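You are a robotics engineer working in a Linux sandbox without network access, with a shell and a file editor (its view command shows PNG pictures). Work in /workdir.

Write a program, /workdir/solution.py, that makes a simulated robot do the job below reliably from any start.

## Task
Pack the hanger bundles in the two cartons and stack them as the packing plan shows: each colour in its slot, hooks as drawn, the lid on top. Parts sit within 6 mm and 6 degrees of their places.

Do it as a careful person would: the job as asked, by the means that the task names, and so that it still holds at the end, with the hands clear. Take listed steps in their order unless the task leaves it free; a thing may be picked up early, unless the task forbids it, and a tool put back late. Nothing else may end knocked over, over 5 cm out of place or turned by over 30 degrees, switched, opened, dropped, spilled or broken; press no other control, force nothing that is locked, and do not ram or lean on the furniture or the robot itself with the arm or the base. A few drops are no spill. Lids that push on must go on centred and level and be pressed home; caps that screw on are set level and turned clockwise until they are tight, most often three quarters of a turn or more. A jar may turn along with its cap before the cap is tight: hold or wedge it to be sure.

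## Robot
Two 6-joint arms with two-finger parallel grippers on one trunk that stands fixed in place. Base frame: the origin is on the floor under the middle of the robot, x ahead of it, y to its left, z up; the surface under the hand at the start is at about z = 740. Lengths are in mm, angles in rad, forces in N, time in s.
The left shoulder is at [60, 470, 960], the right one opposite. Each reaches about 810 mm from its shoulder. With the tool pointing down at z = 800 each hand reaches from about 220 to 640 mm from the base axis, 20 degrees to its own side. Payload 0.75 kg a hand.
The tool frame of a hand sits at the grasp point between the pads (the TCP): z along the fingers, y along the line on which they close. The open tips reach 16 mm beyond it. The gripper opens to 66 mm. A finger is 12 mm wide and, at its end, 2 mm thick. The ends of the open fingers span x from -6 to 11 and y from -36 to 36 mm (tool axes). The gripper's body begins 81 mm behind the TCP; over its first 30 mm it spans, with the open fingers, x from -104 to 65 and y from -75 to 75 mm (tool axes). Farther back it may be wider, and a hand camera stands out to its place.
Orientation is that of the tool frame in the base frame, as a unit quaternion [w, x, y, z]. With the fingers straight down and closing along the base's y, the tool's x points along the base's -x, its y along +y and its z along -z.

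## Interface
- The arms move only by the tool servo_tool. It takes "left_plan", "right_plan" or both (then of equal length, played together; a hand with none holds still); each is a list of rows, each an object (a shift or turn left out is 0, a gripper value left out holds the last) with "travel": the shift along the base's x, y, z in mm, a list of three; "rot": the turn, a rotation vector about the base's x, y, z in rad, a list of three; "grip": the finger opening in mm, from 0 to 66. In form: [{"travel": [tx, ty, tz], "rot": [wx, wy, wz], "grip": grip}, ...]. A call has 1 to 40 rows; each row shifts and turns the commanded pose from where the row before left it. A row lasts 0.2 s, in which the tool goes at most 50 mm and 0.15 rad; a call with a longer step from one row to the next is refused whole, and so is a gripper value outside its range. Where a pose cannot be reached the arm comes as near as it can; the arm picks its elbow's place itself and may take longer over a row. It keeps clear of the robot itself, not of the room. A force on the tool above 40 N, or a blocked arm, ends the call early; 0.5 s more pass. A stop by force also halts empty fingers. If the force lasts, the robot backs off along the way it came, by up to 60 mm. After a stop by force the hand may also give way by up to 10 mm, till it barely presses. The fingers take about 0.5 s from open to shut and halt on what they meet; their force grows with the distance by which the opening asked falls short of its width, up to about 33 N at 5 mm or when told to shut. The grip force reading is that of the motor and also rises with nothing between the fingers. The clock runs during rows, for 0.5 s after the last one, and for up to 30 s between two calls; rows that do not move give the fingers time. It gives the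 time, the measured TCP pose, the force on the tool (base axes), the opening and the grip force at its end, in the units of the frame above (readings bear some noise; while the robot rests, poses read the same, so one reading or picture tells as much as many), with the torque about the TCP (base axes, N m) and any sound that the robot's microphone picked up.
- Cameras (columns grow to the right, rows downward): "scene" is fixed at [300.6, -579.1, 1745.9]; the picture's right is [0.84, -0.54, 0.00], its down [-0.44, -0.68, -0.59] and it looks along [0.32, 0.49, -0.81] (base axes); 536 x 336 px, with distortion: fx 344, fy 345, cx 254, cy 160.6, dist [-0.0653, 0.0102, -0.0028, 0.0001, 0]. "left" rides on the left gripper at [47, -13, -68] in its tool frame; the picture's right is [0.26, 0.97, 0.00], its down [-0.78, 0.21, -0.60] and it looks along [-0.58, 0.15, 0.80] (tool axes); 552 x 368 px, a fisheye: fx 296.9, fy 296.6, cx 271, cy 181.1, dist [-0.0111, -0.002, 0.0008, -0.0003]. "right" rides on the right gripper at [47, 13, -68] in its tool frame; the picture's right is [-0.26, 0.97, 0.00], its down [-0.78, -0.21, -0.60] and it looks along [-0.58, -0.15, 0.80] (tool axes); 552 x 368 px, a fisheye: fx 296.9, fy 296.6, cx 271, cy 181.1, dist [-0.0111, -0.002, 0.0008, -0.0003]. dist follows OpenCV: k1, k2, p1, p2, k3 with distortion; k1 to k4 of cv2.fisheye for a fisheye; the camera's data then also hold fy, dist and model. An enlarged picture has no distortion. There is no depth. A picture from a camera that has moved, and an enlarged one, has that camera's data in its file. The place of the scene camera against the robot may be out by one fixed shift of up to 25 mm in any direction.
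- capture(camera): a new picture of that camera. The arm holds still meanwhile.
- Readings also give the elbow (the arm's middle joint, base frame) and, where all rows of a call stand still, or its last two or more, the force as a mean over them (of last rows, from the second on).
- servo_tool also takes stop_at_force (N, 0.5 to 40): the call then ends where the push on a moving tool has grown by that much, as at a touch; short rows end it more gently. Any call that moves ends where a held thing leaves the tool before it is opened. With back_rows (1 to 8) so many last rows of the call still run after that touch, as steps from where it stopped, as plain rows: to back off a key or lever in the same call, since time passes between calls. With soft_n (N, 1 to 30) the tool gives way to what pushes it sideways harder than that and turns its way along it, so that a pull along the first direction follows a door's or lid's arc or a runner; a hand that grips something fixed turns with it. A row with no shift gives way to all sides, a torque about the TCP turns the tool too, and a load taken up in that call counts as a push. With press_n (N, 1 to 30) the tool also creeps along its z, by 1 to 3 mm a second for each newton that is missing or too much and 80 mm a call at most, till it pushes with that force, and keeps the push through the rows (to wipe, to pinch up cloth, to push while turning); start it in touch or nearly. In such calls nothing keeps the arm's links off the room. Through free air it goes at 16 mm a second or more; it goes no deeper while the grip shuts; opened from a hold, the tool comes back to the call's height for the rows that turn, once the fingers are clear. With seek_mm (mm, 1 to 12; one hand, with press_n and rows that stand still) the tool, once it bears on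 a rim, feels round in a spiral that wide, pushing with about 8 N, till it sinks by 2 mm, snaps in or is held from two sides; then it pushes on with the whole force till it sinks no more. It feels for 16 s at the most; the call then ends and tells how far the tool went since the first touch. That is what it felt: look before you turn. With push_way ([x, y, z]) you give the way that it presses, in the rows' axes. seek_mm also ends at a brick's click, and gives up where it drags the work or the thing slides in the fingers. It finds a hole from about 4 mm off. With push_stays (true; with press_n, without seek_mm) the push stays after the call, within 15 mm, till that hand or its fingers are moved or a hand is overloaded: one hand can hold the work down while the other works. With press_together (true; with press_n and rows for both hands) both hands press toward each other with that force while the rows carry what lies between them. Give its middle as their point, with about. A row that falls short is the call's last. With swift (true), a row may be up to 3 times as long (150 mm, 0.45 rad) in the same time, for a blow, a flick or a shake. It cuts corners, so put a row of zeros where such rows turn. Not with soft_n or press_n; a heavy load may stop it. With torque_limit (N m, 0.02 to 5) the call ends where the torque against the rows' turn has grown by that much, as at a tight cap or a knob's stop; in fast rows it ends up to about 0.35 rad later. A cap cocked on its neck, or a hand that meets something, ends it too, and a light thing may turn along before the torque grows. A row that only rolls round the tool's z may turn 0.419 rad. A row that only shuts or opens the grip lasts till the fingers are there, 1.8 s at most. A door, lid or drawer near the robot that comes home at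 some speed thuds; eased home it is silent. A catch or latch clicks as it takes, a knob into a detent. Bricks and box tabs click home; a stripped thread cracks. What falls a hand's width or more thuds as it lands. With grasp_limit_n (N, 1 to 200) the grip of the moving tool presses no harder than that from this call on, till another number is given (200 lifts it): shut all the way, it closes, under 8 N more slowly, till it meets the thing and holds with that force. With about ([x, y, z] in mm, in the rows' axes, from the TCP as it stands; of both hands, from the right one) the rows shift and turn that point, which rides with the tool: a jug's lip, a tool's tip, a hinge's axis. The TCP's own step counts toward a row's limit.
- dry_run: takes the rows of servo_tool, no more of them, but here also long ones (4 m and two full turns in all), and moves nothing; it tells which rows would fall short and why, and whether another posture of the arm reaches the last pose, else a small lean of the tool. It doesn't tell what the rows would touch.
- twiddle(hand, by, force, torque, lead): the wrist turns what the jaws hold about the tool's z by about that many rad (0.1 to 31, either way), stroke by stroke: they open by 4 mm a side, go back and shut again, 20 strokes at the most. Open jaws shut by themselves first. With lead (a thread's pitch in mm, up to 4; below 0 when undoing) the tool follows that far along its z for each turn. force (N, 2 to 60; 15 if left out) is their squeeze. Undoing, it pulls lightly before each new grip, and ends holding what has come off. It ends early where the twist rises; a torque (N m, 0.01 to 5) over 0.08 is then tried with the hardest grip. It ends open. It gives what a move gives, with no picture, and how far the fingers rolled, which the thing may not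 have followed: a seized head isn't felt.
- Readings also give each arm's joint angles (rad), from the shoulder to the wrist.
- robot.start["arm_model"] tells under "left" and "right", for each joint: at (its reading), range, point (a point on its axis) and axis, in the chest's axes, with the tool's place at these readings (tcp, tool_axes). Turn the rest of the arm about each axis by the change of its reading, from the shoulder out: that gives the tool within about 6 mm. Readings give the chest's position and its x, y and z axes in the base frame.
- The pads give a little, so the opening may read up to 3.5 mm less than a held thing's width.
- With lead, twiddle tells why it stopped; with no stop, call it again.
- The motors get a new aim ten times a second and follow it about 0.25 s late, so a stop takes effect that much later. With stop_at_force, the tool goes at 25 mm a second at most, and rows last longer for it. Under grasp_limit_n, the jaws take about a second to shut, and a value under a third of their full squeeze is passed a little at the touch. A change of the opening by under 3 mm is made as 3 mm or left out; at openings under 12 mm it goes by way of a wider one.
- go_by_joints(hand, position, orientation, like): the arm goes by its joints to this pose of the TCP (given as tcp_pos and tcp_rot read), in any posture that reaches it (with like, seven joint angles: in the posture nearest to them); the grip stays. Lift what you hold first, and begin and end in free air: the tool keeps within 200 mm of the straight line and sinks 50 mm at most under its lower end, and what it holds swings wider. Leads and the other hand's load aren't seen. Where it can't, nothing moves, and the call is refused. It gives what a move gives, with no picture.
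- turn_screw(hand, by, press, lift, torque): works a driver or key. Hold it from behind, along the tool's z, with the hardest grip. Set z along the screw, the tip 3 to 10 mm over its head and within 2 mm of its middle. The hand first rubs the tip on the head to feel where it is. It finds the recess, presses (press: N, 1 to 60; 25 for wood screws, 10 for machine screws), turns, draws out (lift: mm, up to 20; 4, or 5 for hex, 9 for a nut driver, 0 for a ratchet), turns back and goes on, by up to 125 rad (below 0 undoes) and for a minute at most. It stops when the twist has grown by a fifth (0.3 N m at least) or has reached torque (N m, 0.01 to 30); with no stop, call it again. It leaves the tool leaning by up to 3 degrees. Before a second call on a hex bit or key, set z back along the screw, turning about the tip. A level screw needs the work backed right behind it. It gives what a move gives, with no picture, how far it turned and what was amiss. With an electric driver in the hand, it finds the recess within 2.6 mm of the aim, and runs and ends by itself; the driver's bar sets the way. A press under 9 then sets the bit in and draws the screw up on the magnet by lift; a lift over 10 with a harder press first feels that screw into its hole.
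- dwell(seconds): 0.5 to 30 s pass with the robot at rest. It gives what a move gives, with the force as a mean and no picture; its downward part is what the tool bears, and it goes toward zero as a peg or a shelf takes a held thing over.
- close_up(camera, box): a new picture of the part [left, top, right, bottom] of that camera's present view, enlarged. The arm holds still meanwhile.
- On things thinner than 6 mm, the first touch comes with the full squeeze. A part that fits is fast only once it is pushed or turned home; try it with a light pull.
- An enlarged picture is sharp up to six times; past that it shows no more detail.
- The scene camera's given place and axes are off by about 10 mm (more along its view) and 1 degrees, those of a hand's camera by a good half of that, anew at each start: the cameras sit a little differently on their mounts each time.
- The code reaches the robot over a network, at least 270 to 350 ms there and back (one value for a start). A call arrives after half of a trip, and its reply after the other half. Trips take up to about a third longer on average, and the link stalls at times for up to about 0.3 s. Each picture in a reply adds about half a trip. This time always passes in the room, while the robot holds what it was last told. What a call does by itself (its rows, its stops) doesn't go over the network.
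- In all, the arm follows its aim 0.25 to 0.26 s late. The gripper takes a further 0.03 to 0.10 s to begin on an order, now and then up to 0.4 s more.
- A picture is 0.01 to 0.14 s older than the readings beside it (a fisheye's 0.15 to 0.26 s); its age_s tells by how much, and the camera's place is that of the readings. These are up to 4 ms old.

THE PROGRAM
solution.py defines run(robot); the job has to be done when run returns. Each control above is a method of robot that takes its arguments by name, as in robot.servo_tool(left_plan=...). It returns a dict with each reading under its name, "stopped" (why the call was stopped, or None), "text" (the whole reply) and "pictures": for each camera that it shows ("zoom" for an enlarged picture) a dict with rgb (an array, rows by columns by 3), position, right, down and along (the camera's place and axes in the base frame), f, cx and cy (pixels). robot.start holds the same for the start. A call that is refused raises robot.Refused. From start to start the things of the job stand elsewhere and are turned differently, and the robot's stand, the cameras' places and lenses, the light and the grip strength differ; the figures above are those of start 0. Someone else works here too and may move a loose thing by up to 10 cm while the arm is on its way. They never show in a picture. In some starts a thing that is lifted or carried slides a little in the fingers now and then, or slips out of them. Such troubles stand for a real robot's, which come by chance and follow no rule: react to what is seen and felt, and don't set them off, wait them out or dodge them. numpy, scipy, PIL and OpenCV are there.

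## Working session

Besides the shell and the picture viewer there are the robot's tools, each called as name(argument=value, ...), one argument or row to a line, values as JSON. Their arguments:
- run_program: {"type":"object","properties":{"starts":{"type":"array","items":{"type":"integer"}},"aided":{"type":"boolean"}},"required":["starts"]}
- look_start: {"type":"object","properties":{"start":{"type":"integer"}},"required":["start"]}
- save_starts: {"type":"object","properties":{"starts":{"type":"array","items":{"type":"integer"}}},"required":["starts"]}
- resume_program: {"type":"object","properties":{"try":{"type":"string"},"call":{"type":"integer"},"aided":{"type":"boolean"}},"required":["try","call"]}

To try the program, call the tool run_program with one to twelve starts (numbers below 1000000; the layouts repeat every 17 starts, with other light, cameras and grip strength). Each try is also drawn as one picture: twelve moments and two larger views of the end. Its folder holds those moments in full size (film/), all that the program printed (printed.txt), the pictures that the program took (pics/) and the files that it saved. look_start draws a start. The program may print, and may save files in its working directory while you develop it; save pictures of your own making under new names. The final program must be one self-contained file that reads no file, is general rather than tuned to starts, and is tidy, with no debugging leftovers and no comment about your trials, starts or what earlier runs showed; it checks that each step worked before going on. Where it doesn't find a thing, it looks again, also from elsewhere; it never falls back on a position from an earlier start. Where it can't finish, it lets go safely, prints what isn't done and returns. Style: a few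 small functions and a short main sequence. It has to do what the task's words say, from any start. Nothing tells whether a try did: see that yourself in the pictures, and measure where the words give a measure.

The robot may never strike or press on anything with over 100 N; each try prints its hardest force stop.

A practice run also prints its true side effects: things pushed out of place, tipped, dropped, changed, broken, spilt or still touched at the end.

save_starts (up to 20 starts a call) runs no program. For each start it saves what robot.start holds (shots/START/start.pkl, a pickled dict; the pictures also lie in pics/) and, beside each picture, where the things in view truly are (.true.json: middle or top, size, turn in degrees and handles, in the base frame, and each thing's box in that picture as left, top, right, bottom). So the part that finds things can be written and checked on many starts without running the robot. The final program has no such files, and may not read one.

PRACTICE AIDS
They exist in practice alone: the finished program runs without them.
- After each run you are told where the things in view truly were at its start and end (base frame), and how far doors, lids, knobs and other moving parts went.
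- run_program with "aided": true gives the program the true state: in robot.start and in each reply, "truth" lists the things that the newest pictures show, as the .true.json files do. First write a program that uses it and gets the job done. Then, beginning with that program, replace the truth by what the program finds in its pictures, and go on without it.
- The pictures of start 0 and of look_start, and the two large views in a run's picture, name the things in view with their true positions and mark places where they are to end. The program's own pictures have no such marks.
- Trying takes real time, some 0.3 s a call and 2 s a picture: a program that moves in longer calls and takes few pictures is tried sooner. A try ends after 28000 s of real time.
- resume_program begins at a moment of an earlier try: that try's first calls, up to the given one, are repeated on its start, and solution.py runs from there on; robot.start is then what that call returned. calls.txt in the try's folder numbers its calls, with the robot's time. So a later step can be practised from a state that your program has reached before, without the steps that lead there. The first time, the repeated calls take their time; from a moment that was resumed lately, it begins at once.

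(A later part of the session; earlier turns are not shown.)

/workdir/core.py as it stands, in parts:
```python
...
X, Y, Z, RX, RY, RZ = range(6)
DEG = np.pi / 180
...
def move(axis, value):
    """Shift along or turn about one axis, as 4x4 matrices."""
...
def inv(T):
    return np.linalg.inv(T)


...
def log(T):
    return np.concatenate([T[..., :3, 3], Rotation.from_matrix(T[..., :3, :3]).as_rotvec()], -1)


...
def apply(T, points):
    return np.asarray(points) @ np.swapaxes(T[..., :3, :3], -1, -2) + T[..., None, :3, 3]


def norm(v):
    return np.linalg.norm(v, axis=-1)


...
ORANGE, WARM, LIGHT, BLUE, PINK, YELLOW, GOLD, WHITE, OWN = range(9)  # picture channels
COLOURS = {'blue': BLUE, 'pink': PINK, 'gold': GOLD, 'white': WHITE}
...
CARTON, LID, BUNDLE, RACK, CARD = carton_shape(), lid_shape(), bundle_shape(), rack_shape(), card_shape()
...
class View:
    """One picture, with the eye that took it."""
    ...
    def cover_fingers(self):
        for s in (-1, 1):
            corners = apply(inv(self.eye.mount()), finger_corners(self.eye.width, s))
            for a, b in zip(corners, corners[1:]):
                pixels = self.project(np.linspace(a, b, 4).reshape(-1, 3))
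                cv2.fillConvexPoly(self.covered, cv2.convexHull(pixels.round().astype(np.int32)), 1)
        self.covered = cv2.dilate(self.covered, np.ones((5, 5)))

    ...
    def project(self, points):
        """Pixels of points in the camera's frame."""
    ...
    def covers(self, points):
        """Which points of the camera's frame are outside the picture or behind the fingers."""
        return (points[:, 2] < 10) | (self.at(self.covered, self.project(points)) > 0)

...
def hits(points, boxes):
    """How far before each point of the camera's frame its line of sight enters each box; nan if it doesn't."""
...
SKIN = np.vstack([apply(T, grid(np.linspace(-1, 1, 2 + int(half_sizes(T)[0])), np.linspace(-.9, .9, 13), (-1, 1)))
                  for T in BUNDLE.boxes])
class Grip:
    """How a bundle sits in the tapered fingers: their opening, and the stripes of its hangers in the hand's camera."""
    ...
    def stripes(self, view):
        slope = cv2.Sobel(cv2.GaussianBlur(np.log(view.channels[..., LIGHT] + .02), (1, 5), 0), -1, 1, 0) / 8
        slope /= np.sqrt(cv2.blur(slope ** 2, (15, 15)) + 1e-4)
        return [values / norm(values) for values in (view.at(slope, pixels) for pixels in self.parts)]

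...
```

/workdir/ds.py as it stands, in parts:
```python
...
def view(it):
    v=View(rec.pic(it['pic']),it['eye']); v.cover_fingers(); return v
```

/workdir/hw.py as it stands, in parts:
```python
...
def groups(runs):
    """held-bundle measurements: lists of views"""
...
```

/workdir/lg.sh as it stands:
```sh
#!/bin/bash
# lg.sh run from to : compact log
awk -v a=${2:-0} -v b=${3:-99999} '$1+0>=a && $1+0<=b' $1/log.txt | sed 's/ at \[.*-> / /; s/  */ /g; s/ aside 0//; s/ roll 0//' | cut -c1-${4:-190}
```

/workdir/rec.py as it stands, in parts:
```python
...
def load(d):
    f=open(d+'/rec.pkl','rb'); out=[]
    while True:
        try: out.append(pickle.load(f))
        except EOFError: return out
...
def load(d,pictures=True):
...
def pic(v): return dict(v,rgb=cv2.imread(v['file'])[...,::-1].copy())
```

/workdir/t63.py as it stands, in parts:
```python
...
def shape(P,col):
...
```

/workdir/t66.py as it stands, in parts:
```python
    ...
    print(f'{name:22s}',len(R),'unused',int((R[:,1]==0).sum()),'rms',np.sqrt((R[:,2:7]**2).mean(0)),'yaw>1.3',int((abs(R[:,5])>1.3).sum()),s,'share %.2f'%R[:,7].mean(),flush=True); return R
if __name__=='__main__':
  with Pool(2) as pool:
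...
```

```bash
cd /workdir; grep -hE "after [0-9]+ calls" runs/023_start{51,52,55,56,64}/log.txt | awk '{l=$0; gsub(/[\[\]]/,""); e=sqrt($7*$7+$8*$8+$9*$9); if(e>4) print l}' | head; ./lg.sh runs/023_start54 54 100 200 | head -40
```

```text
221  419   after 2 calls err [-1.0 26.0 0.3] yaw 0.6 tilt 0/0.0 low 753/753
238  476   after 2 calls err [0.2 25.1 0.5] yaw 0.7 tilt 0/0.1 low 753/753
437  861   after 2 calls err [-3.5 1.9 0.5] yaw -0.8 tilt 0/0.0 low 744/744
267  569   after 2 calls err [1.0 24.3 0.5] yaw 0.1 tilt 0/0.0 low 753/753
266  531   after 2 calls err [1.3 23.2 0.5] yaw -0.1 tilt 0/0.0 low 753/753
247  479   after 2 calls err [1.5 25.2 0.4] yaw -0.1 tilt 0/0.0 low 753/753
 54 151 |r +car 1.00/29 +rac 0.50/414
 54 151 SURVEY views [11, 13] worst 1.4 bad 0 plan True hooks {0: 20} cpu 21
 54 151 lower carton: left tilt 18 GOAL [313. 1. 740. 90.]
 58 163 before |l -low 0.59/39 v[2.1] |s +low 0.96/341 v[0.9]
 58 163 lower moved [0.1 -0.2 0.5 -0.0 -0.0 0.0] err [-1.4 1.5 -0.1] yaw -0.2 tilt 0/0.1 low 740/740
 61 167 near |l -low 0.57/39 v[2.1] |s +low 0.96/268 v[0.9]
 61 167 lower moved [0.0 -0.0 -0.0 -0.0 -0.0 -0.0] err [-1.5 1.5 -0.1] yaw -0.2 tilt 0/0.1 low 740/740
 66 172 held |l v[11.0] |s +low 0.95/248 v[1.1]
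 66 172 lower moved [-0.9 -3.3 -2.0 -1.2 0.1 0.1] err [-1.2 1.3 2.0] yaw 0.2 tilt 1/1.5 low 766/763
 67 176 !!! ASIDE the left arm was stopped: stopped in row 6 (left hand): the held thing left the tool; the commanded pose is now the measured one err [-22.7 -3.9 -52.9] yaw 12.4 tilt 0/0.4 low 740/79
 67 176 !!! RECOVER the left arm was stopped: stopped in row 6 (left hand): the held thing left the tool; the commanded pose is now the measured one widths [0.0, 66.1]
 69 179 !!! lose lower carton
 71 183 |s
 71 183 try lower carton [458.1 5.3 740. 169. ] +low 0.99/153
 72 183 lower carton: left tilt 0 GOAL [313. 1. 740. 90.]
 75 190 before |l v[2.1] |s +low 0.99/339 v[0.9]
 75 190 lower moved [0.5 -0.4 0.0 0.0 -0.0 -0.1] err [-1.6 1.2 -0.0] yaw -0.2 tilt 0/0.0 low 740/740
 78 194 near |l -low 0.55/27 v[2.1] |s +low 1.00/313 v[0.9]
 78 194 lower moved [0.1 -0.1 0.0 -0.0 0.0 -0.0] err [-1.7 1.3 -0.1] yaw -0.2 tilt 0/0.0 low 740/740
 83 199 held |l v[11.8] |s +low 0.96/302 v[1.6]
 83 199 lower moved [3.4 0.4 -2.0 0.1 -1.2 -0.1] err [-1.5 1.5 0.1] yaw -0.2 tilt 2/1.6 low 762/762
 86 204 over |l v[11.7] |s +low 0.93/197 v[1.5]
 86 204 lower moved [2.8 2.3 -4.9 -0.0 -1.1 0.1] err [-0.9 0.1 2.1] yaw 0.5 tilt 1/1.2 low 766/763
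 94 214 down19 from [0.7 1.1 0.4] to [-2.3 1.1 3.6 -0.1 0.4 -0.3] w 4.6 f [0.9, -2.3, 2.1] err [-1.4 -0.7 2.4] yaw 0.0 tilt 1/0.4 low 744/742
 98 217 after |l -low 0.57/28 v[5.3] |s +low 0.94/259 v[1.2]
 98 217 lower moved [-1.4 1.6 0.1 0.0 -0.0 -0.4] err [-2.3 -0.7 -0.1] yaw 0.1 tilt 0/0.0 low 740/740
 98 217 gold bundle: right tilt 20 GOAL [385. -1. 791. 90.]
```

```bash
cd /workdir; ./lg.sh runs/023_start52 262 460 175 | grep -v "moved\|wiggled" | head -80
```

```text
263 533 over |r +low 0.90/66 v[12.9 1.5] |l +low 1.00/316 +gol 0.66/153 v[2.3 0.7] |l +low 0.77/89 +gol 0.78/166 v[0.7 0.5]
263 533 over w 13.6 err [-0.6 -0.1 1.0] yaw 0.1 tilt 1/1.1 low 916/916
270 547 down19 from [0.2 0.9 0.6] to [1.4 0.5 -0.7 0.2 -0.1 0.0] w 13.6 f [-1.3, -1.6, -1.5] err [-0.0 0.4 1.2] yaw -0.4 tilt 1/0.2 low 790/790
271 547 in 68/95 86/97 80/73
273 547 bottom |r v[2.1] |s +low 1.00/260 v[0.9]
278 554 after 2 calls err [1.1 0.4 0.5] yaw -0.3 tilt 0/0.1 low 753/753
278 554 gold bundle: right tilt 0 GOAL [278. -65. 791. -90.]
289 571 over |r +low 0.88/79 v[0.9]
289 571 over w 13.6 err [0.1 -0.5 0.7] yaw 0.4 tilt 0/0.2 low 908/909
295 585 down19 from [0.5 1.5 1.3] to [0.3 -0.9 -0.8 0.1 -0.1 0.2] w 13.6 f [0.7, 0.2, 0.9] err [-0.4 0.1 0.3] yaw -0.5 tilt 1/0.2 low 790/790
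296 585 !! SLID 86/67 82/95 83/95 !67/17 err [-0.4 0.1 0.3] yaw -0.5 tilt 1/0.2 low 789/790
296 585 !! NOT IN
304 604 over |r +low 0.86/66 v[12.9 1.5] |l +low 0.93/229 +gol 0.79/188 v[1.4 0.6] |l +low 0.94/292 +gol 0.85/209 v[1.0 0.5]
304 604 over w 13.6 err [0.2 -0.2 0.3] yaw -0.6 tilt 1/1.3 low 916/917
314 621 down19 from [1.6 0.9 3.0] to [-0.6 -0.8 -1.7 -0.0 0.0 0.0] w 13.6 f [-2.3, -2.7, -0.7] err [0.7 0.8 0.4] yaw -0.4 tilt 1/0.1 low 788/789
315 621 !! SLID 69/82 80/73 !63/-48 err [0.7 0.8 -0.6] yaw -0.4 tilt 1/0.1 low 788/789
315 621 !! NOT IN
321 637 over |r +low 0.86/68 v[12.9 1.5] |l +low 0.94/208 +gol 0.75/163 v[1.3 0.7]
321 637 over w 13.6 err [-0.1 -0.3 0.5] yaw -0.2 tilt 2/1.4 low 915/917
326 643 !! SLID 71/64 !75/47 err [-0.1 -0.6 0.2] yaw -0.3 tilt 0/0.1 low 813/813
326 643 !! NOT IN
327 646 !!! ASIDE the gold bundle does not go in err [0.4 -0.3 0.0] yaw 0.1 tilt 1/0.2 low 908/908
336 673 over |r v[12.9] |l +gol 0.72/154 v[3.8] |l +gol 0.67/153 v[0.7]
336 673 over w 13.6 err [1.0 0.1 0.7] yaw 0.2 tilt 1/0.4 low 809/809
346 690 down19 from [0.5 1.9 2.8] to [-0.2 -0.6 -0.7 -0.1 -0.0 0.1] w 13.6 f [0.9, -0.2, 2.0] err [0.7 0.5 0.2] yaw 0.1 tilt 0/0.1 low 747/747
347 690 in 69/91 92/98 85/92
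353 698 after 2 calls err [0.6 -1.0 0.5] yaw 0.2 tilt 0/0.0 low 744/744
353 698 !!! RECOVER the gold bundle does not go in widths [66.1, 0.0]
354 700 gold bundle: right tilt 0 GOAL [278. -64. 791. -90.]
366 717 over |r +low 0.86/66 v[1.5] |s +low 1.00/328 v[0.8]
366 717 over w 13.3 err [0.5 -0.8 0.6] yaw -0.1 tilt 1/0.5 low 912/912
372 731 down19 from [0.8 0.2 2.1] to [-0.2 -0.0 -0.8 0.2 0.1 0.1] w 13.3 f [1.5, 2.4, 1.5] err [1.0 0.2 0.3] yaw -0.5 tilt 0/0.1 low 790/790
373 731 !! SLID 87/97 73/93 83/93 !80/-3 err [2.0 0.2 0.3] yaw -0.5 tilt 0/0.1 low 790/790
373 731 !! NOT IN
386 759 over |r +low 0.86/67 v[12.8 1.5] |l +low 0.99/291 +gol 0.59/132 v[2.1 0.8] |l +low 0.92/218 -gol 0.17/36! v[2.1 0.5] |l +low 0.95/251 -gol 0.18/42!! v[2.1 0.4] |s +low
386 759 over w 13.3 err [2.6 -1.1 5.0] yaw -0.6 tilt 1/3.7 low 916/910
394 774 down19 from [1.1 1.2 0.2] to [0.6 0.1 0.7 -0.1 -0.2 0.5] w 13.3 f [1.1, 2.8, 1.8] err [1.5 -0.3 4.9] yaw -1.0 tilt 1/0.3 low 793/791
395 774 !! SLID 75/88 81/92 !80/49 err [1.5 -0.3 4.9] yaw -1.0 tilt 1/0.3 low 793/791
395 774 !! NOT IN
408 802 over |r -low 0.15/59! v[13.2 3.6] |l +low 0.99/305 +gol 0.56/119 v[2.4 0.9] |l +low 1.00/237 +gol 0.55/115 v[1.8 0.7] |l +low 0.93/251 -gol 0.21/44 v[1.8 0.6] |s +low 
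408 802 over w 13.3 err [2.5 -0.7 4.2] yaw -1.5 tilt 1/4.0 low 919/910
413 808 !! SLID 71/62 !68/-44 err [4.6 0.0 4.7] yaw -0.6 tilt 6/0.4 low 803/813
413 808 !! NOT IN
414 811 !!! ASIDE the gold bundle does not go in err [3.2 0.0 5.4] yaw -1.2 tilt 6/0.6 low 905/912
423 838 over |r v[13.1] |l -low 0.15/60! +gol 0.69/98 v[3.2] |l -low 0.33/27!! +gol 0.55/120 v[0.8]
423 838 over w 13.3 err [-3.8 -0.0 0.6] yaw -0.3 tilt 5/4.5 low 802/806
430 853 down19 from [0.2 2.3 0.2] to [0.7 1.0 1.1 0.0 -0.1 0.0] w 13.3 f [1.3, 1.1, 1.7] err [-3.1 -0.1 0.4] yaw -0.8 tilt 1/0.1 low 748/749
431 853 in 79/91 94/98 84/99
437 861 after 2 calls err [-3.5 1.9 0.5] yaw -0.8 tilt 0/0.0 low 744/744
437 861 !!! RECOVER the gold bundle does not go in widths [66.1, 0.0]
438 863 gold bundle: right tilt 0 GOAL [278. -65. 791. -90.]
449 878 over |r +low 0.86/67 v[1.6] |s +low 1.00/324 v[0.8]
449 878 over w 13.6 err [-2.1 -1.4 0.3] yaw -0.1 tilt 1/0.3 low 908/910
456 894 down19 from [0.0 0.8 0.3] to [0.5 -0.4 0.7 -0.1 -0.1 0.0] w 13.6 f [1.1, 1.2, 1.1] err [-1.0 -0.7 0.0] yaw 0.1 tilt 1/0.2 low 790/791
457 894 in 76/64 72/96 81/95 70/71
459 894 bottom |r v[2.1] |s +low 0.99/271 v[0.9]
```

```bash
cd /workdir; grep -E "left the tool|not in the hand" runs/0{15,16,17,18,19,20,21,22,23}_*/log.txt | grep -v "RECOVER the .* arm was" | cut -c1-260 | sed 's/stopped in row//; s/the commanded pose is now the measured one//' | head -20; cat show.py
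```

```text
runs/017_start37/log.txt:227  503 !!! RECOVER the gold bundle is not in the hand width 0.0 err [-61.9 40.5 -8.3] yaw -6.2 tilt 45/0.3 low 744/744
runs/017_start37/log.txt:    raise Trouble(f'the {thing.name} is not in the hand')
runs/017_start37/log.txt:<run_path>.Trouble: the gold bundle is not in the hand
runs/018_start12/log.txt:1283 2174 !!! ASIDE the gold bundle is not in the hand err [1.3 24.5 0.3] yaw -0.5 tilt 2/0.6 low 744/744
runs/018_start12/log.txt:1283 2174 !!! RECOVER the gold bundle is not in the hand widths [0.0, 66.0]
runs/021_start40/log.txt:1087 2012 !!! ASIDE the right arm was stopped:  11 (right hand): the held thing left the tool;  err [93.7 6.2 -175.7] yaw 9.5 tilt 0/1.2 low 740/914
runs/021_start41/log.txt:1560 2940 !!! ASIDE the white bundle is not in the hand unlisted?
runs/021_start41/log.txt:1560 2940 !!! RECOVER the white bundle is not in the hand widths [65.8, 0.0]
runs/021_start41/log.txt:1569 2958 !!! ASIDE the white bundle is not in the hand unlisted?
runs/021_start41/log.txt:1569 2958 !!! RECOVER the white bundle is not in the hand widths [65.8, 0.0]
runs/021_start41/log.txt:1578 2977 !!! ASIDE the white bundle is not in the hand unlisted?
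runs/021_start41/log.txt:1578 2977 !!! RECOVER the white bundle is not in the hand widths [65.8, 0.0]
runs/021_start41/log.txt:1588 2997 !!! ASIDE the white bundle is not in the hand unlisted?
runs/021_start41/log.txt:1588 2997 !!! RECOVER the white bundle is not in the hand widths [65.8, 0.0]
runs/021_start41/log.txt:1597 3016 !!! ASIDE the white bundle is not in the hand unlisted?
runs/021_start41/log.txt:1597 3016 !!! RECOVER the white bundle is not in the hand widths [65.8, 0.0]
runs/021_start41/log.txt:1606 3035 !!! ASIDE the white bundle is not in the hand unlisted?
runs/021_start41/log.txt:1606 3035 !!! RECOVER the white bundle is not in the hand widths [65.8, 0.0]
runs/021_start41/log.txt:1615 3054 !!! ASIDE the white bundle is not in the hand unlisted?
runs/021_start41/log.txt:1615 3054 !!! RECOVER the white bundle is not in the hand widths [65.8, 0.0]
"""show.py run n1 n2 ... : montage of the pictures taken at these call numbers (as in log.txt)"""
import sys,rec; from montage import montage
d=sys.argv[1]; ns=[int(a) for a in sys.argv[2:] if a[0]!='-']; L=rec.load(d); F=[]
if '-r' in sys.argv: ns=range(ns[0],ns[1]+1)
for n,name,kw,r in L:
    if n in ns and name in('capture','close_up'): F.append((n,list(r['pictures'].values())[0]['file']))
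montage([f for n,f in F],min(3,len(F)),'v/a.png',1 if len(F)<7 else .85,[n for n,f in F]); print([n for n,f in F])grep: runs/020_*/log.txt: No such file or directory
```

```bash
cd /workdir; python3 show.py runs/023_start52 288 296 -r
```

```text
[288, 289, 293, 296]
```

View /workdir/v/a.png

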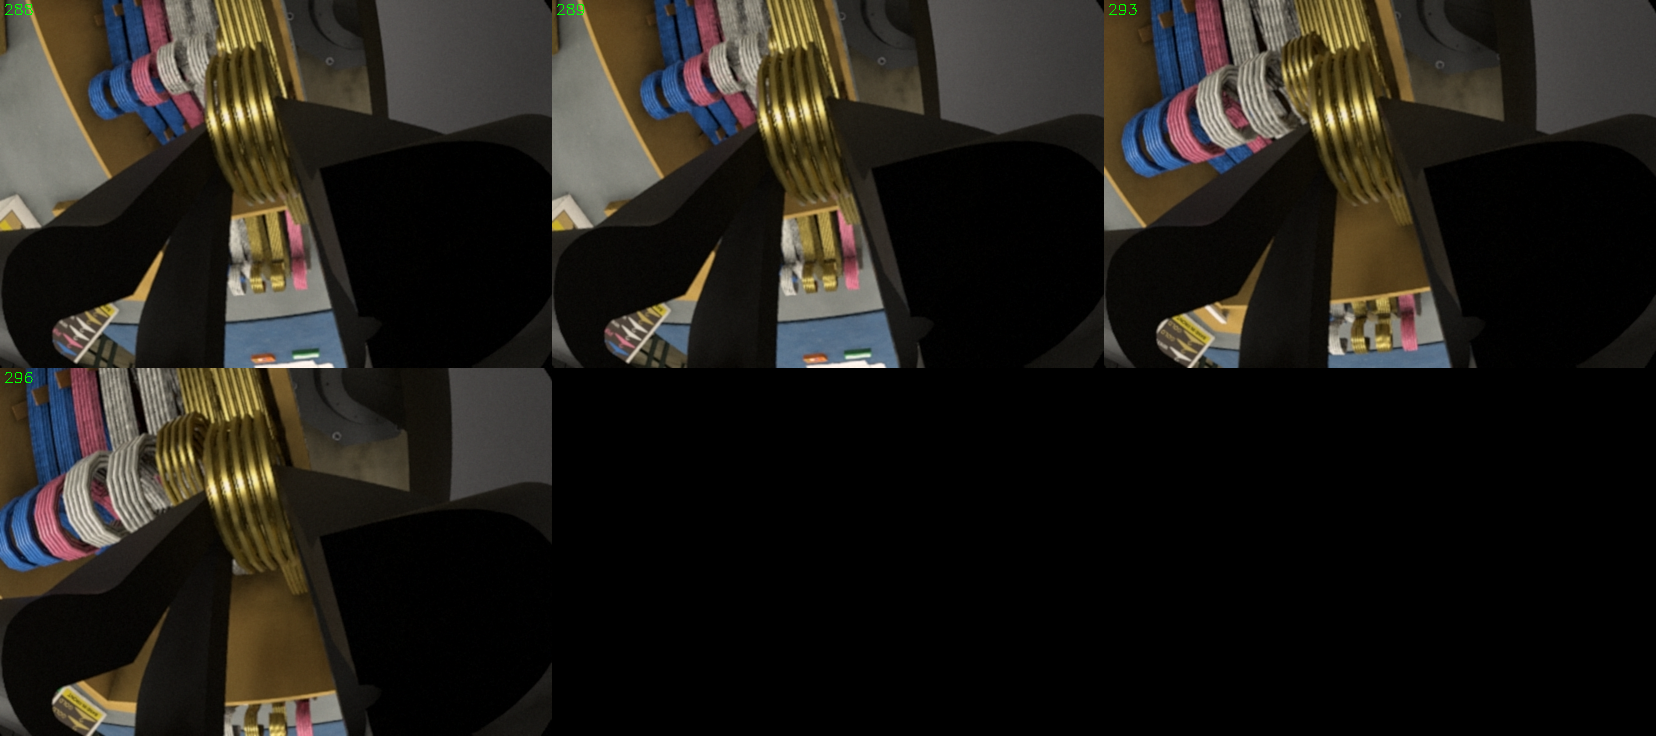

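```bash
cd /workdir; cat > t71.py <<'EOF'
import rec,cv2,numpy as np,sys
L=rec.load('runs/023_start52'); P={n:list(r['pictures'].values())[0]['file'] for n,name,kw,r in L if name=='capture'}
ns=sorted(P); rows=[]
for b in (296,315,373,413):
    i=ns.index(b); rows.append(np.vstack([cv2.resize(cv2.imread(P[n])[0:75,190:300],None,fx=3.5,fy=3.5,interpolation=cv2.INTER_CUBIC) for n in ns[i-1:i+2]]))
cv2.imwrite('v/a.png',np.hstack(rows))
EOF
python3 t71.py
```

```text
(no output)
```

View /workdir/v/a.png

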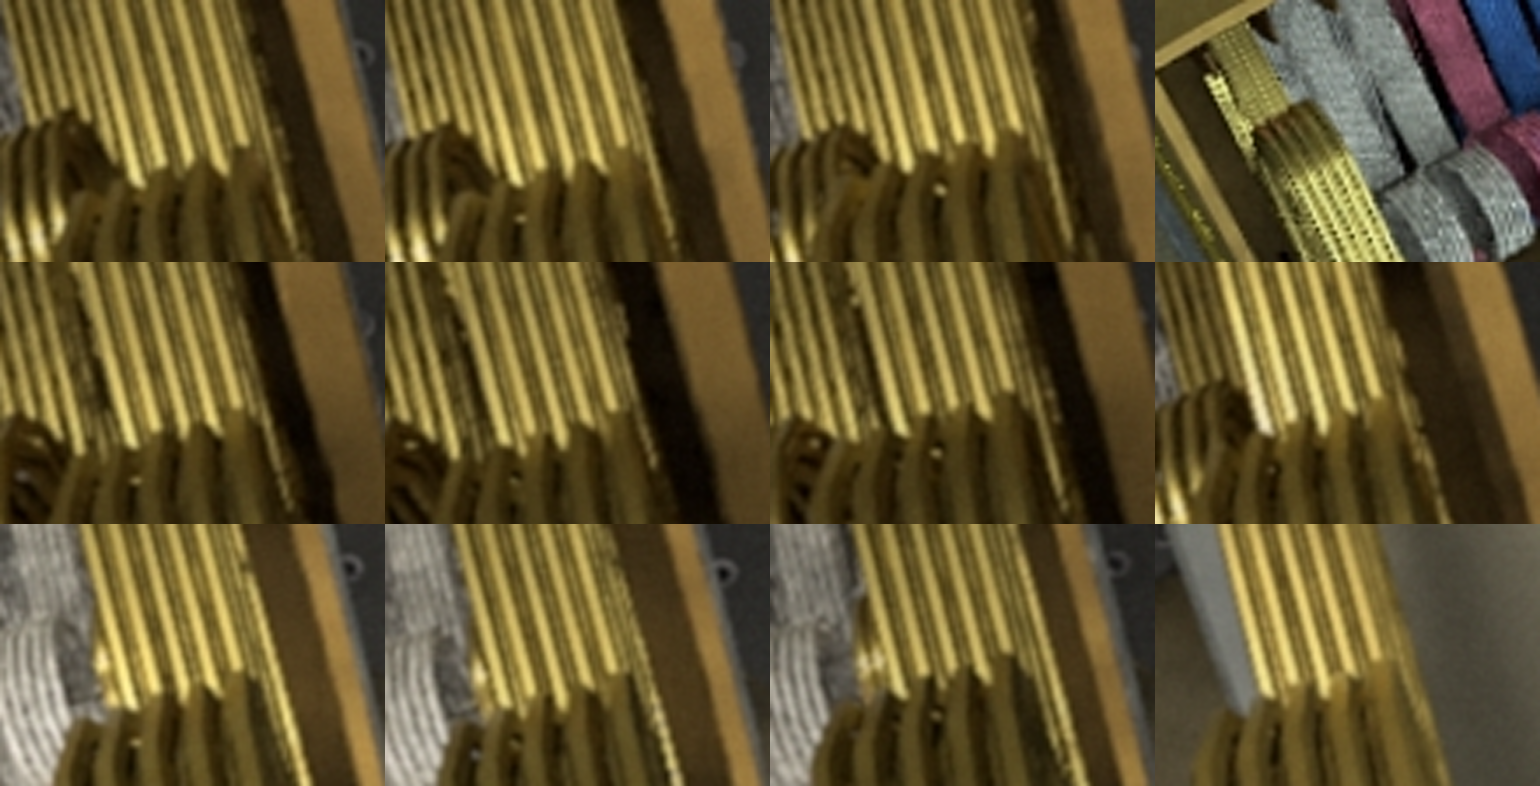

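```bash
cd /workdir; ls runs | tr '\n' ' ' | fold -w 200 | tail -4; cat > t72.py <<'EOF'
"""pairs of grip pictures with the true change"""
from core import *
import rec,glob,re,pickle
out=[]
for d in sorted(glob.glob('runs/02[1-3]_*')):
    L=rec.load(d); last=None; prev=None; k=0
    for n,name,kw,r in L:
        if name=='capture': pic=list(r['pictures'].values())[0]; cam=kw['camera']; z=r[cam+'_tcp_pos'][2] if cam!='scene' else 0
        if name=='servo_tool' and any('grip' in row for key in('left_plan','right_plan') if prev and key.startswith(prev['arm']) for row in kw.get(key,[])): prev=None
        if name=='note' and kw[0]=='grip':
            _,col,arm,mount,offset,width,t=kw; m=re.match(r'err \[(.*)\] yaw (\S+) tilt (\S+)/(\S+) low (\S+)/(\S+)',t)
            cur=dict(d=d,n=n,col=col,arm=arm,mount=mount,offset=offset,width=width,pic=pic,z=z,t=m and np.array([*m[1].split(),*m.groups()[1:]],float))
            if prev and prev['arm']==arm and m and prev['t'] is not None and np.allclose(prev['offset'],offset,atol=1e-6): out.append((prev,cur))
            prev=cur
pickle.dump(out,open('/tmp/pairs.pkl','wb')); print(len(out))
dx=np.array([abs(a['t'][0]-b['t'][0]) for a,b in out]); dt=np.array([abs(a['t'][4]-b['t'][4]) for a,b in out]); print(np.bincount(dt.astype(int)),np.bincount(dx.astype(int)))
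EOF
OMP_NUM_THREADS=1 python3 t72.py
```

```text
t3 011_start12 011_start14 011_start3 011_start4 012_start17 012_start18 012_start19 012_start20 013_start4 014_start21 014_start22 014_start23 014_start25 014_start26 014_start27 014_start28 014_star
t29 015_start17 015_start18 015_start19 015_start20 016_start30 016_start31 016_start32 016_start33 017_start34 017_start35 017_start36 017_start37 018_start12 018_start23 018_start36 018_start37 019_
start12 019_start37 019_start38 019_start39 019_start40 019_start41 019_start42 019_start43 020_start7 021_start38 021_start40 021_start41 021_start43 022_start44 022_start45 022_start46 022_start47 0
22_start48 022_start49 022_start50 022_start58 023_start51 023_start52 023_start53 023_start54 023_start55 023_start56 023_start64 023_start75 Traceback (most recent call last):
  File "/workdir/t72.py", line 8, in <module>
    if name=='capture': pic=list(r['pictures'].values())[0]; cam=kw['camera']; z=r[cam+'_tcp_pos'][2] if cam!='scene' else 0
                                                                                 ~^^^^^^^^^^^^^^^^
KeyError: 'left_tcp_pos'
```

```bash
cd /workdir; sed -i "s/; cam=kw\['camera'\]; z=r\[cam+'_tcp_pos'\]\[2\] if cam!='scene' else 0/; z=pic['position'][2]/" t72.py; OMP_NUM_THREADS=1 python3 t72.py
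```

```text
2313
[1464  744   56   15   12    4    6    2    3    3    2    2] [1927  269   52   19   19   12    6    3    2    2    2]
```

```bash
cd /workdir; cat > t73.py <<'EOF'
from core import *
import rec,pickle,sys
from multiprocessing import Pool
np.set_printoptions(precision=2,suppress=True,linewidth=190)
P=pickle.load(open('/tmp/pairs.pkl','rb'))
class E:
    q=None
    def __init__(s,o): s.m=o['mount']; s.width=o['width']
    def mount(s): return s.m
    def camera(s,q): return s.m,None
class B:
    def __init__(s,o): s.o=o['offset']
    def pose(s): return s.o
def mk(o): v=View(rec.pic(o['pic']),E(o)); v.cover_fingers(); return v
PIT=np.arange(-14,14.1,2); SH=np.arange(-1.5,1.51,.25)
def one(p):
    a,b=p; va,vb=mk(a),mk(b); g=Grip(va,B(a)); old=[x@y for x,y in zip(g.pattern,g.stripes(vb))]
    T=inv(va.pose())@a['offset']; pts=apply(T,SKIN)
    seen=~va.covers(pts)&~(hits(pts,T@BUNDLE.boxes)>2).any(0)&(norm(pts)<135); hook=SKIN[:,2]>84
    def img(view):
        s=cv2.Sobel(cv2.GaussianBlur(np.log(view.channels[...,LIGHT]+.02),(1,5),0),-1,1,0)/8; return s/np.sqrt(cv2.blur(s**2,(15,15))+1e-4)
    ia,ib=img(va),img(vb); res=[]
    def at(i,px): px=px.astype(np.float32).reshape(-1,px.shape[-2],2); return cv2.remap(i,px,None,cv2.INTER_LINEAR)
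    for part in (seen&hook,seen&~hook):
        if part.sum()<=20: res.append(np.full((len(PIT),len(SH)),np.nan)); continue
        ref=at(ia,va.project(pts[part]))[0]; ref/=norm(ref)
        M=T@pose(z=106)@move(RY,PIT[:,None]*DEG)@pose(0,SH,-106); v=at(ib,va.project(apply(M,SKIN[part]))); res.append((v@ref/norm(v)).reshape(len(PIT),-1))
    return old,res,(seen&~hook).sum()
if __name__=='__main__':
    with Pool(2) as pool: R=pool.map(one,P,20)
    pickle.dump(R,open('/tmp/corr.pkl','wb'))
EOF
OMP_NUM_THREADS=1 python3 t73.py; cat > t74.py <<'EOF'
from t73 import *
R=pickle.load(open('/tmp/corr.pkl','rb')); rows=[]
for (a,b),(old,(h,c),n) in zip(P,R):
    d=b['t']-a['t']; 
    if np.isnan(c).all() or np.isnan(h).all(): continue
    i,j=np.unravel_index(c.argmax(),c.shape)
    rows.append([d[0],d[1],d[2],d[4]-d[5],b['width']-a['width'],*old,PIT[i],SH[j],c.max(),c[6:9].max(),c[7].max(),h[7].max(),h[7,5:8].max(),n,b['z']-a['z'],list(COLOURS).index(a['col']),int(a['d'][-2:]),b['n']])
A=np.array(rows); real=(abs(A[:,0])>3.4)|(abs(A[:,2])>3.4)|(abs(A[:,3])>3.4); old=(abs(A[:,4])>=.5)|(A[:,5]<=.5)|(A[:,6]<=.5)
print(len(A),len(P),'real',real.sum(),'old hits',(old&real).sum(),'false',(old&~real).sum())
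if __name__=='__main__':
  print('dx dy dz dtilt dw | hook body | pitch shift cmax c2 c0 h0 h1 n dZ col run call')
  for r,o in zip(A[real],old[real]): print('*' if o else ' ',' '.join(f'{x:5.1f}' for x in r[:5]),'|',' '.join(f'{x:5.2f}' for x in r[5:7]),'|',' '.join(f'{x:5.2f}' for x in r[7:14]),r[14:].astype(int))
EOF
python3 t74.py
```

```text
2313 2313 real 96 old hits 78 false 216
dx dy dz dtilt dw | hook body | pitch shift cmax c2 c0 h0 h1 n dZ col run call
*   2.7   0.2   3.8   0.7  -0.8 |  0.24  0.44 | -4.00  0.25  0.71  0.71  0.71  0.50  0.47 [308 -21   0  38 235]
    0.1  -0.1   3.8  -0.1   0.0 |  0.72  0.75 |  0.00  0.25  0.90  0.90  0.90  0.72  0.72 [318 126   1  38 599]
*  -2.6  -0.4  -5.7   1.9   1.8 | -0.04 -0.23 |  2.00 -1.00  0.54  0.54  0.53  0.40  0.20 [320  67   3  38 676]
*   0.5   1.0   4.2  -1.7  -0.8 |  0.50 -0.34 | -6.00  0.75  0.70  0.66  0.64  0.54  0.54 [309  84   3  38 768]
*   2.9  -0.9   7.3   1.5  -0.7 |  0.19  0.45 | -6.00  0.00  0.71  0.67  0.64  0.39  0.37 [317 145   2  38 876]
*   4.8  -1.5   1.4  -0.2   0.0 |  0.60 -0.05 | -6.00 -0.25  0.86  0.83  0.83  0.63  0.63 [ 336   85    0   38 1218]
*  -6.1  -0.3   1.8   2.1  -0.6 | -0.00 -0.09 |  6.00  0.75  0.66  0.64  0.58  0.57  0.34 [ 332  169    2   38 1414]
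*  -4.6  -0.9   3.2   2.9  -0.8 | -0.10  0.69 |  4.00  0.00  0.85  0.80  0.79  0.45  0.10 [ 335  241    1   38 1599]
    3.6  -0.3   0.2  -2.5   0.0 |  0.83  0.86 | -4.00  0.25  0.90  0.89  0.89  0.83  0.83 [ 332   82    1   38 1618]
    4.6  -0.2   1.4  -1.8  -0.1 |  0.75  0.74 |  0.00 -0.25  0.86  0.86  0.86  0.76  0.76 [ 326   77    1   38 1631]
*   4.4  -0.5  -0.8  -1.1   0.0 |  0.60 -0.20 | -4.00 -0.50  0.82  0.82  0.78  0.70  0.70 [ 347   87    1   38 1659]
    4.7  -0.9   1.8  -2.9   0.0 |  0.72  0.51 | -2.00 -0.25  0.83  0.83  0.80  0.72  0.72 [ 330   82    1   38 1972]
    4.7   0.4   1.6  -3.4   0.0 |  0.74  0.79 | -2.00  0.25  0.82  0.82  0.80  0.75  0.75 [ 350   81    1   38 1985]
*   2.4  -4.1   4.8   0.9  -0.6 | -0.02  0.66 | -6.00  0.75  0.69  0.67  0.64  0.23 -0.04 [ 343   72    1   38 2001]
    5.0  -0.4   1.1  -3.0   0.0 |  0.69  0.85 | -2.00  0.00  0.88  0.88  0.85  0.72  0.72 [ 327   80    1   38 2057]
*   3.7  -1.6   1.3  -1.2  -0.1 |  0.65 -0.02 | -4.00 -0.50  0.85  0.83  0.83  0.76  0.76 [ 349   88    1   38 2088]
*   1.6  -2.6  -0.6  -3.5   0.0 |  0.52 -0.74 | -2.00 -1.50  0.92  0.92  0.82  0.71  0.71 [ 344  -58    1   38 2108]
*   6.7  -1.0   3.7   6.0  -1.5 |  0.15 -0.33 | -10.00  0.00  0.78  0.61  0.54  0.16  0.16 [ 312   89    1   38 2194]
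    3.5   0.0  -0.1   0.1  -0.3 |  0.53  0.74 | -6.00  0.00  0.85  0.85  0.84  0.66  0.66 [ 328   89    1   38 2355]
*  -4.2  -1.0   2.1   1.8  -0.4 | -0.10  0.17 |  0.00  0.75  0.75  0.75  0.75  0.41  0.17 [ 339  242    3   38 2415]
*  -1.0   1.9  -4.1   0.2   1.2 |  0.27 -0.01 | -4.00  0.75  0.44  0.41  0.37  0.29  0.29 [179 140   0  40  91]
*   4.7   1.1   0.8   4.2  -0.2 |  0.77  0.26 | -8.00  0.00  0.68  0.59  0.54  0.78  0.78 [190  89   0  40 163]
*   8.8  -0.6   0.7   8.3  -0.3 |  0.73  0.04 | -12.00  0.25  0.84  0.62  0.55  0.74  0.74 [169  89   0  40 177]
*  -5.4   0.6   2.7   5.2  -0.1 |  0.69  0.44 | 10.00  1.00  0.88  0.66  0.61  0.70  0.70 [191  88   0  40 328]
* -10.0   0.4   0.8  10.8   0.0 |  0.47  0.12 |  4.00 -0.25  0.56  0.53  0.51  0.60  0.60 [186 -21   0  40 407]
*   3.6   0.0   4.3   1.7  -0.6 |  0.36  0.01 |  2.00  1.00  0.61  0.61  0.61  0.55  0.55 [181 121   0  40 480]
*   9.0  -0.2  -3.3   8.2   0.0 |  0.72  0.05 | -14.00  0.00  0.43  0.24  0.24  0.73  0.73 [183 -24   0  40 514]
*  -7.7  -4.3   0.6   9.1  -0.2 |  0.08 -0.30 |  6.00 -0.75  0.75  0.73  0.72  0.33  0.23 [209  15   2  40 895]
*  -2.5   1.7   3.5   1.8  -0.7 |  0.57 -0.57 |  2.00  1.25  0.74  0.74  0.72  0.59  0.59 [ 270  118    3   40 1785]
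*   1.1   0.5   4.2   1.0  -0.7 |  0.14  0.59 |  2.00  0.50  0.84  0.84  0.82  0.45  0.36 [331 117   3  41 372]
*   2.8  -0.1   5.2   1.1  -1.0 |  0.03  0.70 | -4.00  0.00  0.77  0.77  0.77  0.38  0.25 [330 117   0  41 528]
*   0.2   0.0   5.8   0.7  -1.0 |  0.19  0.21 |  2.00  0.50  0.87  0.87  0.84  0.33  0.33 [261 141   3  41 776]
*   5.7  -0.5   1.1   3.1  -0.2 |  0.19 -0.02 | -6.00  0.25  0.79  0.76  0.74  0.68  0.52 [323 118   3  41 823]
*  -5.4   1.4   2.8   4.3   0.0 |  0.62  0.12 | 10.00  1.50  0.83  0.74  0.72  0.67  0.67 [307  85   3  41 843]
    4.8  -0.7   0.0   4.1  -0.3 |  0.66  0.65 | -6.00 -0.50  0.80  0.74  0.68  0.81  0.81 [314 -11   3  41 869]
*   3.9   0.1   1.9   2.5  -0.5 |  0.11 -0.53 | -2.00  1.00  0.87  0.87  0.87  0.61  0.43 [317  20   0  43 136]
   -6.3   0.5   1.4   4.4   0.0 |  0.70  0.81 |  6.00  0.50  0.88  0.83  0.80  0.71  0.71 [312  91   0  43 152]
   -5.0  -0.6   2.5   2.3   0.0 |  0.70  0.54 |  2.00 -0.25  0.90  0.90  0.85  0.70  0.70 [301  90   0  43 352]
   -2.9   1.8  -0.5   4.0   0.0 |  0.78  0.75 |  6.00  0.75  0.93  0.89  0.87  0.80  0.80 [315  71   0  43 388]
*  -0.2  -2.1   4.6   1.6  -0.7 | -0.02 -0.13 |  6.00 -1.00  0.67  0.57  0.56  0.17  0.07 [289 143   2  43 763]
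*  -0.8  -0.2   3.6   3.1  -0.5 |  0.33  0.65 |  6.00  0.00  0.90  0.88  0.83  0.35  0.35 [ 244  139    3   43 1182]
*   1.5   3.9   4.6  -4.4  -0.6 |  0.43  0.43 | -4.00  0.50  0.59  0.57  0.56  0.54  0.54 [ 273   67    3   43 1267]
*   1.2   1.0   4.6  -3.1  -0.4 |  0.59 -0.70 |  0.00  1.50  0.82  0.82  0.82  0.72  0.72 [ 284   66    3   43 1280]
*  -5.9   1.9   0.1   4.0  -0.6 |  0.38 -0.54 |  6.00  1.50  0.86  0.74  0.63  0.54  0.54 [ 274  242    1   43 1830]
    4.5  -0.3   1.4   0.0   0.0 |  0.75  0.77 | -6.00  0.50  0.88  0.83  0.82  0.77  0.77 [ 284   84    1   43 1845]
*  -4.7   1.9  -0.2   4.9  -0.3 |  0.61 -0.55 |  8.00  1.25  0.87  0.81  0.67  0.68  0.68 [ 273  221    3   43 1915]
*  -1.6  -0.1  -4.9   1.8   1.2 |  0.33  0.69 | -4.00 -0.25  0.75  0.73  0.71  0.48  0.48 [248 142   0  45 130]
*   0.2   0.2   5.5   0.6  -1.1 |  0.29 -0.47 | -12.00  1.00  0.67  0.63  0.58  0.53  0.49 [241  86   0  45 174]
*  -4.8  -0.7  -4.7   3.4   1.2 |  0.08  0.04 |  2.00 -0.75  0.62  0.62  0.61  0.50  0.38 [212  67   2  45 322]
    5.7   0.3   2.1   0.8  -0.2 |  0.70  0.82 |  0.00 -0.25  0.84  0.84  0.84  0.69  0.69 [349  85   1  45 568]
*   1.6  -0.4  -5.3   2.3   1.1 |  0.23 -0.08 | -12.00  0.00  0.70  0.59  0.59  0.46  0.41 [342  68   3  45 623]
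*   0.1   0.7  -3.9   1.0   0.2 |  0.22 -0.15 | -2.00  1.00  0.74  0.74  0.70  0.34  0.34 [347 240   3  45 764]
*   1.8  -0.8   4.8   0.0  -0.6 |  0.47  0.82 |  2.00  0.25  0.83  0.83  0.83  0.52  0.52 [340  85   0  46 118]
*  -8.7   0.5   2.9   8.0   0.1 |  0.44  0.58 | 10.00  1.00  0.78  0.66  0.61  0.46  0.46 [351 -22   0  46 146]
*   3.9   1.1   4.0   1.4  -0.9 | -0.07 -0.41 | -6.00  1.50  0.79  0.66  0.47  0.44  0.12 [340  27   0  46 214]
   -5.4   0.3   1.7   7.5  -0.1 |  0.69  0.67 |  8.00  0.75  0.73  0.71  0.68  0.69  0.69 [346 -19   0  46 254]
*   4.0   0.0   2.5   2.6  -0.8 | -0.36 -0.55 | -4.00  1.25  0.83  0.83  0.75  0.53 -0.13 [344  25   0  46 372]
*  -9.6  -0.1   5.2   6.0  -0.1 |  0.45  0.17 | 14.00  1.00  0.69  0.49  0.45  0.43  0.43 [367  89   0  46 401]
*   0.4   0.1   3.4   0.4  -0.8 |  0.27  0.81 |  2.00  0.25  0.83  0.83  0.81  0.32  0.32 [342  85   2  46 553]
*   4.1  -1.6   3.9   3.6  -0.5 |  0.08 -0.26 | -4.00 -0.75  0.66  0.62  0.60  0.23  0.21 [284 -19   2  46 694]
*   5.6  -1.8   0.9   1.6   0.0 |  0.53 -0.32 | -2.00 -0.75  0.63  0.63  0.62  0.63  0.63 [307  88   2  46 711]
*   4.3  -0.9   0.2   2.1  -0.1 |  0.32 -0.51 |  0.00 -1.50  0.75  0.75  0.75  0.44  0.44 [268 -71   2  46 727]
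*  -5.1   2.9   5.6   4.5  -0.4 |  0.21  0.51 | 12.00 -1.00  0.64  0.54  0.53  0.29  0.29 [255  77   2  46 739]
*   3.6  -1.1   4.0   0.8  -0.8 | -0.09 -0.27 | -4.00 -0.75  0.83  0.81  0.81  0.19 -0.04 [244  89   2  46 822]
*   0.1  -0.5   4.5   2.3  -0.7 |  0.01  0.50 |  0.00  0.50  0.86  0.86  0.86  0.38  0.24 [259 243   1  46 879]
*  -7.1   0.7   3.5  10.9  -0.4 |  0.59  0.49 |  6.00  0.75  0.75  0.73  0.66  0.62  0.62 [303 -23   0  47 144]
*   2.4   0.0   4.3  -0.2  -0.5 |  0.09  0.16 | -8.00  0.00  0.76  0.74  0.72  0.50  0.37 [340 142   1  49 336]
*   0.0   0.1   4.6   1.5  -1.1 |  0.13  0.24 | -6.00  0.00  0.68  0.60  0.59  0.37  0.33 [317 168   2  49 366]
*   2.5  -0.1   3.5   0.1  -0.8 |  0.28  0.78 |  2.00 -0.25  0.83  0.83  0.81  0.45  0.42 [337 -95   0  49 431]
*  -3.9   2.2   1.3   2.9   0.0 |  0.35 -0.63 |  2.00  1.50  0.75  0.75  0.68  0.44  0.44 [341  85   0  49 449]
*   4.4  -0.4   2.1   2.2  -0.5 |  0.19  0.74 |  2.00  0.25  0.82  0.82  0.81  0.48  0.40 [322 -94   0  50  98]
*  -1.3   1.3   5.0   0.3  -0.8 |  0.47 -0.45 |  0.00  1.25  0.70  0.70  0.70  0.56  0.56 [334  89   1  50 181]
   -7.3  -0.5   2.3   5.6   0.0 |  0.66  0.53 |  8.00  0.25  0.89  0.77  0.73  0.66  0.66 [349  88   1  50 194]
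*  -0.8  -0.2  -3.9  -0.4   1.1 |  0.30  0.75 | -2.00  0.00  0.78  0.78  0.77  0.54  0.51 [317  65   2  50 369]
*  -0.1   1.2   5.1   1.4  -1.1 |  0.17  0.32 | -4.00  0.25  0.88  0.87  0.83  0.32  0.31 [298  97   2  50 436]
*  -5.4  -3.0   2.2   2.4  -0.8 | -0.28 -0.50 |  0.00 -1.50  0.66  0.66  0.66  0.48 -0.18 [265 142   3  50 517]
*   3.9   2.7   0.0  -1.9   0.0 |  0.65 -0.41 | -4.00  1.50  0.77  0.76  0.72  0.73  0.73 [265 170   3  50 519]
*  -4.4   2.0   2.7   1.5  -0.5 |  0.10 -0.59 |  8.00  1.25  0.87  0.78  0.65  0.45  0.34 [258 141   0  50 547]
*   4.6  -0.6   2.0   1.1  -0.3 |  0.30  0.34 |  2.00 -0.75  0.87  0.87  0.85  0.37  0.37 [264  89   0  50 565]
*   4.0   0.4   4.5   3.5  -0.8 |  0.03  0.59 | -2.00  0.25  0.60  0.60  0.59  0.09  0.07 [260 -19   2  50 606]
*   2.2   1.0   4.7  -0.1  -0.8 | -0.16  0.67 | -2.00  0.25  0.74  0.74  0.72  0.40  0.07 [271  89   2  50 702]
*  -6.2  -1.4   2.1   6.5  -0.4 |  0.40 -0.39 |  4.00 -1.00  0.83  0.77  0.72  0.43  0.43 [226 -19   2  58 129]
    5.3   0.1   0.8   5.4  -0.2 |  0.78  0.54 | -4.00 -0.75  0.86  0.83  0.70  0.88  0.88 [246   3   3  58 881]
*  -2.9   2.4  10.5   8.6  -1.9 | -0.06  0.17 |  2.00 -0.25  0.45  0.45  0.42  0.15  0.08 [325  -1   3  58 929]
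*  -1.6  -0.1   8.2   5.0  -1.2 | -0.28  0.33 |  4.00  1.00  0.73  0.70  0.66  0.36 -0.18 [ 261    4    3   58 1053]
*   0.0   0.2  -5.2  -0.7   1.2 |  0.22  0.51 | -2.00  0.50  0.80  0.80  0.78  0.30  0.30 [319 138   0  51 409]
*  -6.6   0.6   4.0   4.0  -0.8 | -0.13 -0.37 | 10.00  0.50  0.85  0.79  0.77  0.48  0.16 [327  67   1  51 513]
    2.4  -0.9  -0.3  -4.5   0.0 |  0.81  0.81 | -2.00  0.00  0.91  0.91  0.90  0.80  0.80 [327 242   1  51 515]
*   1.4  -2.4   4.2   1.7  -0.7 |  0.06 -0.18 |  0.00 -1.00  0.80  0.80  0.80  0.26  0.16 [184  84   0  52 136]
    6.2  -0.5   2.5   7.7  -0.4 |  0.67  0.76 | -2.00 -0.25  0.84  0.84  0.77  0.70  0.70 [282 -22   2  53 131]
*  -3.0  -0.9  -1.2  -3.8   0.0 |  0.53  0.15 |  4.00 -0.25  0.90  0.89  0.86  0.57  0.57 [282 113   2  53 135]
*  10.2  -2.4   2.0   9.9  -0.4 |  0.63 -0.50 |  0.00 -1.25  0.85  0.85  0.85  0.65  0.65 [297 -22   2  54 115]
*  -0.3   2.0   3.9  -0.5  -0.8 |  0.43 -0.34 |  4.00  1.50  0.71  0.69  0.67  0.47  0.47 [297  85   1  55 194]
*   2.4  -0.1   7.0   0.8  -1.3 | -0.05  0.77 |  0.00 -0.25  0.85  0.85  0.85  0.09  0.01 [304  85   0  56 119]
*   3.4   0.0   0.1   3.8  -0.3 |  0.73  0.34 | -4.00  0.00  0.81  0.78  0.78  0.86  0.86 [299 -25   1  56 176]
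*  -2.0   0.2  -5.7   1.5   1.6 |  0.14  0.41 |  8.00  0.50  0.61  0.59  0.56  0.38  0.29 [359 143   0  64  78]
```

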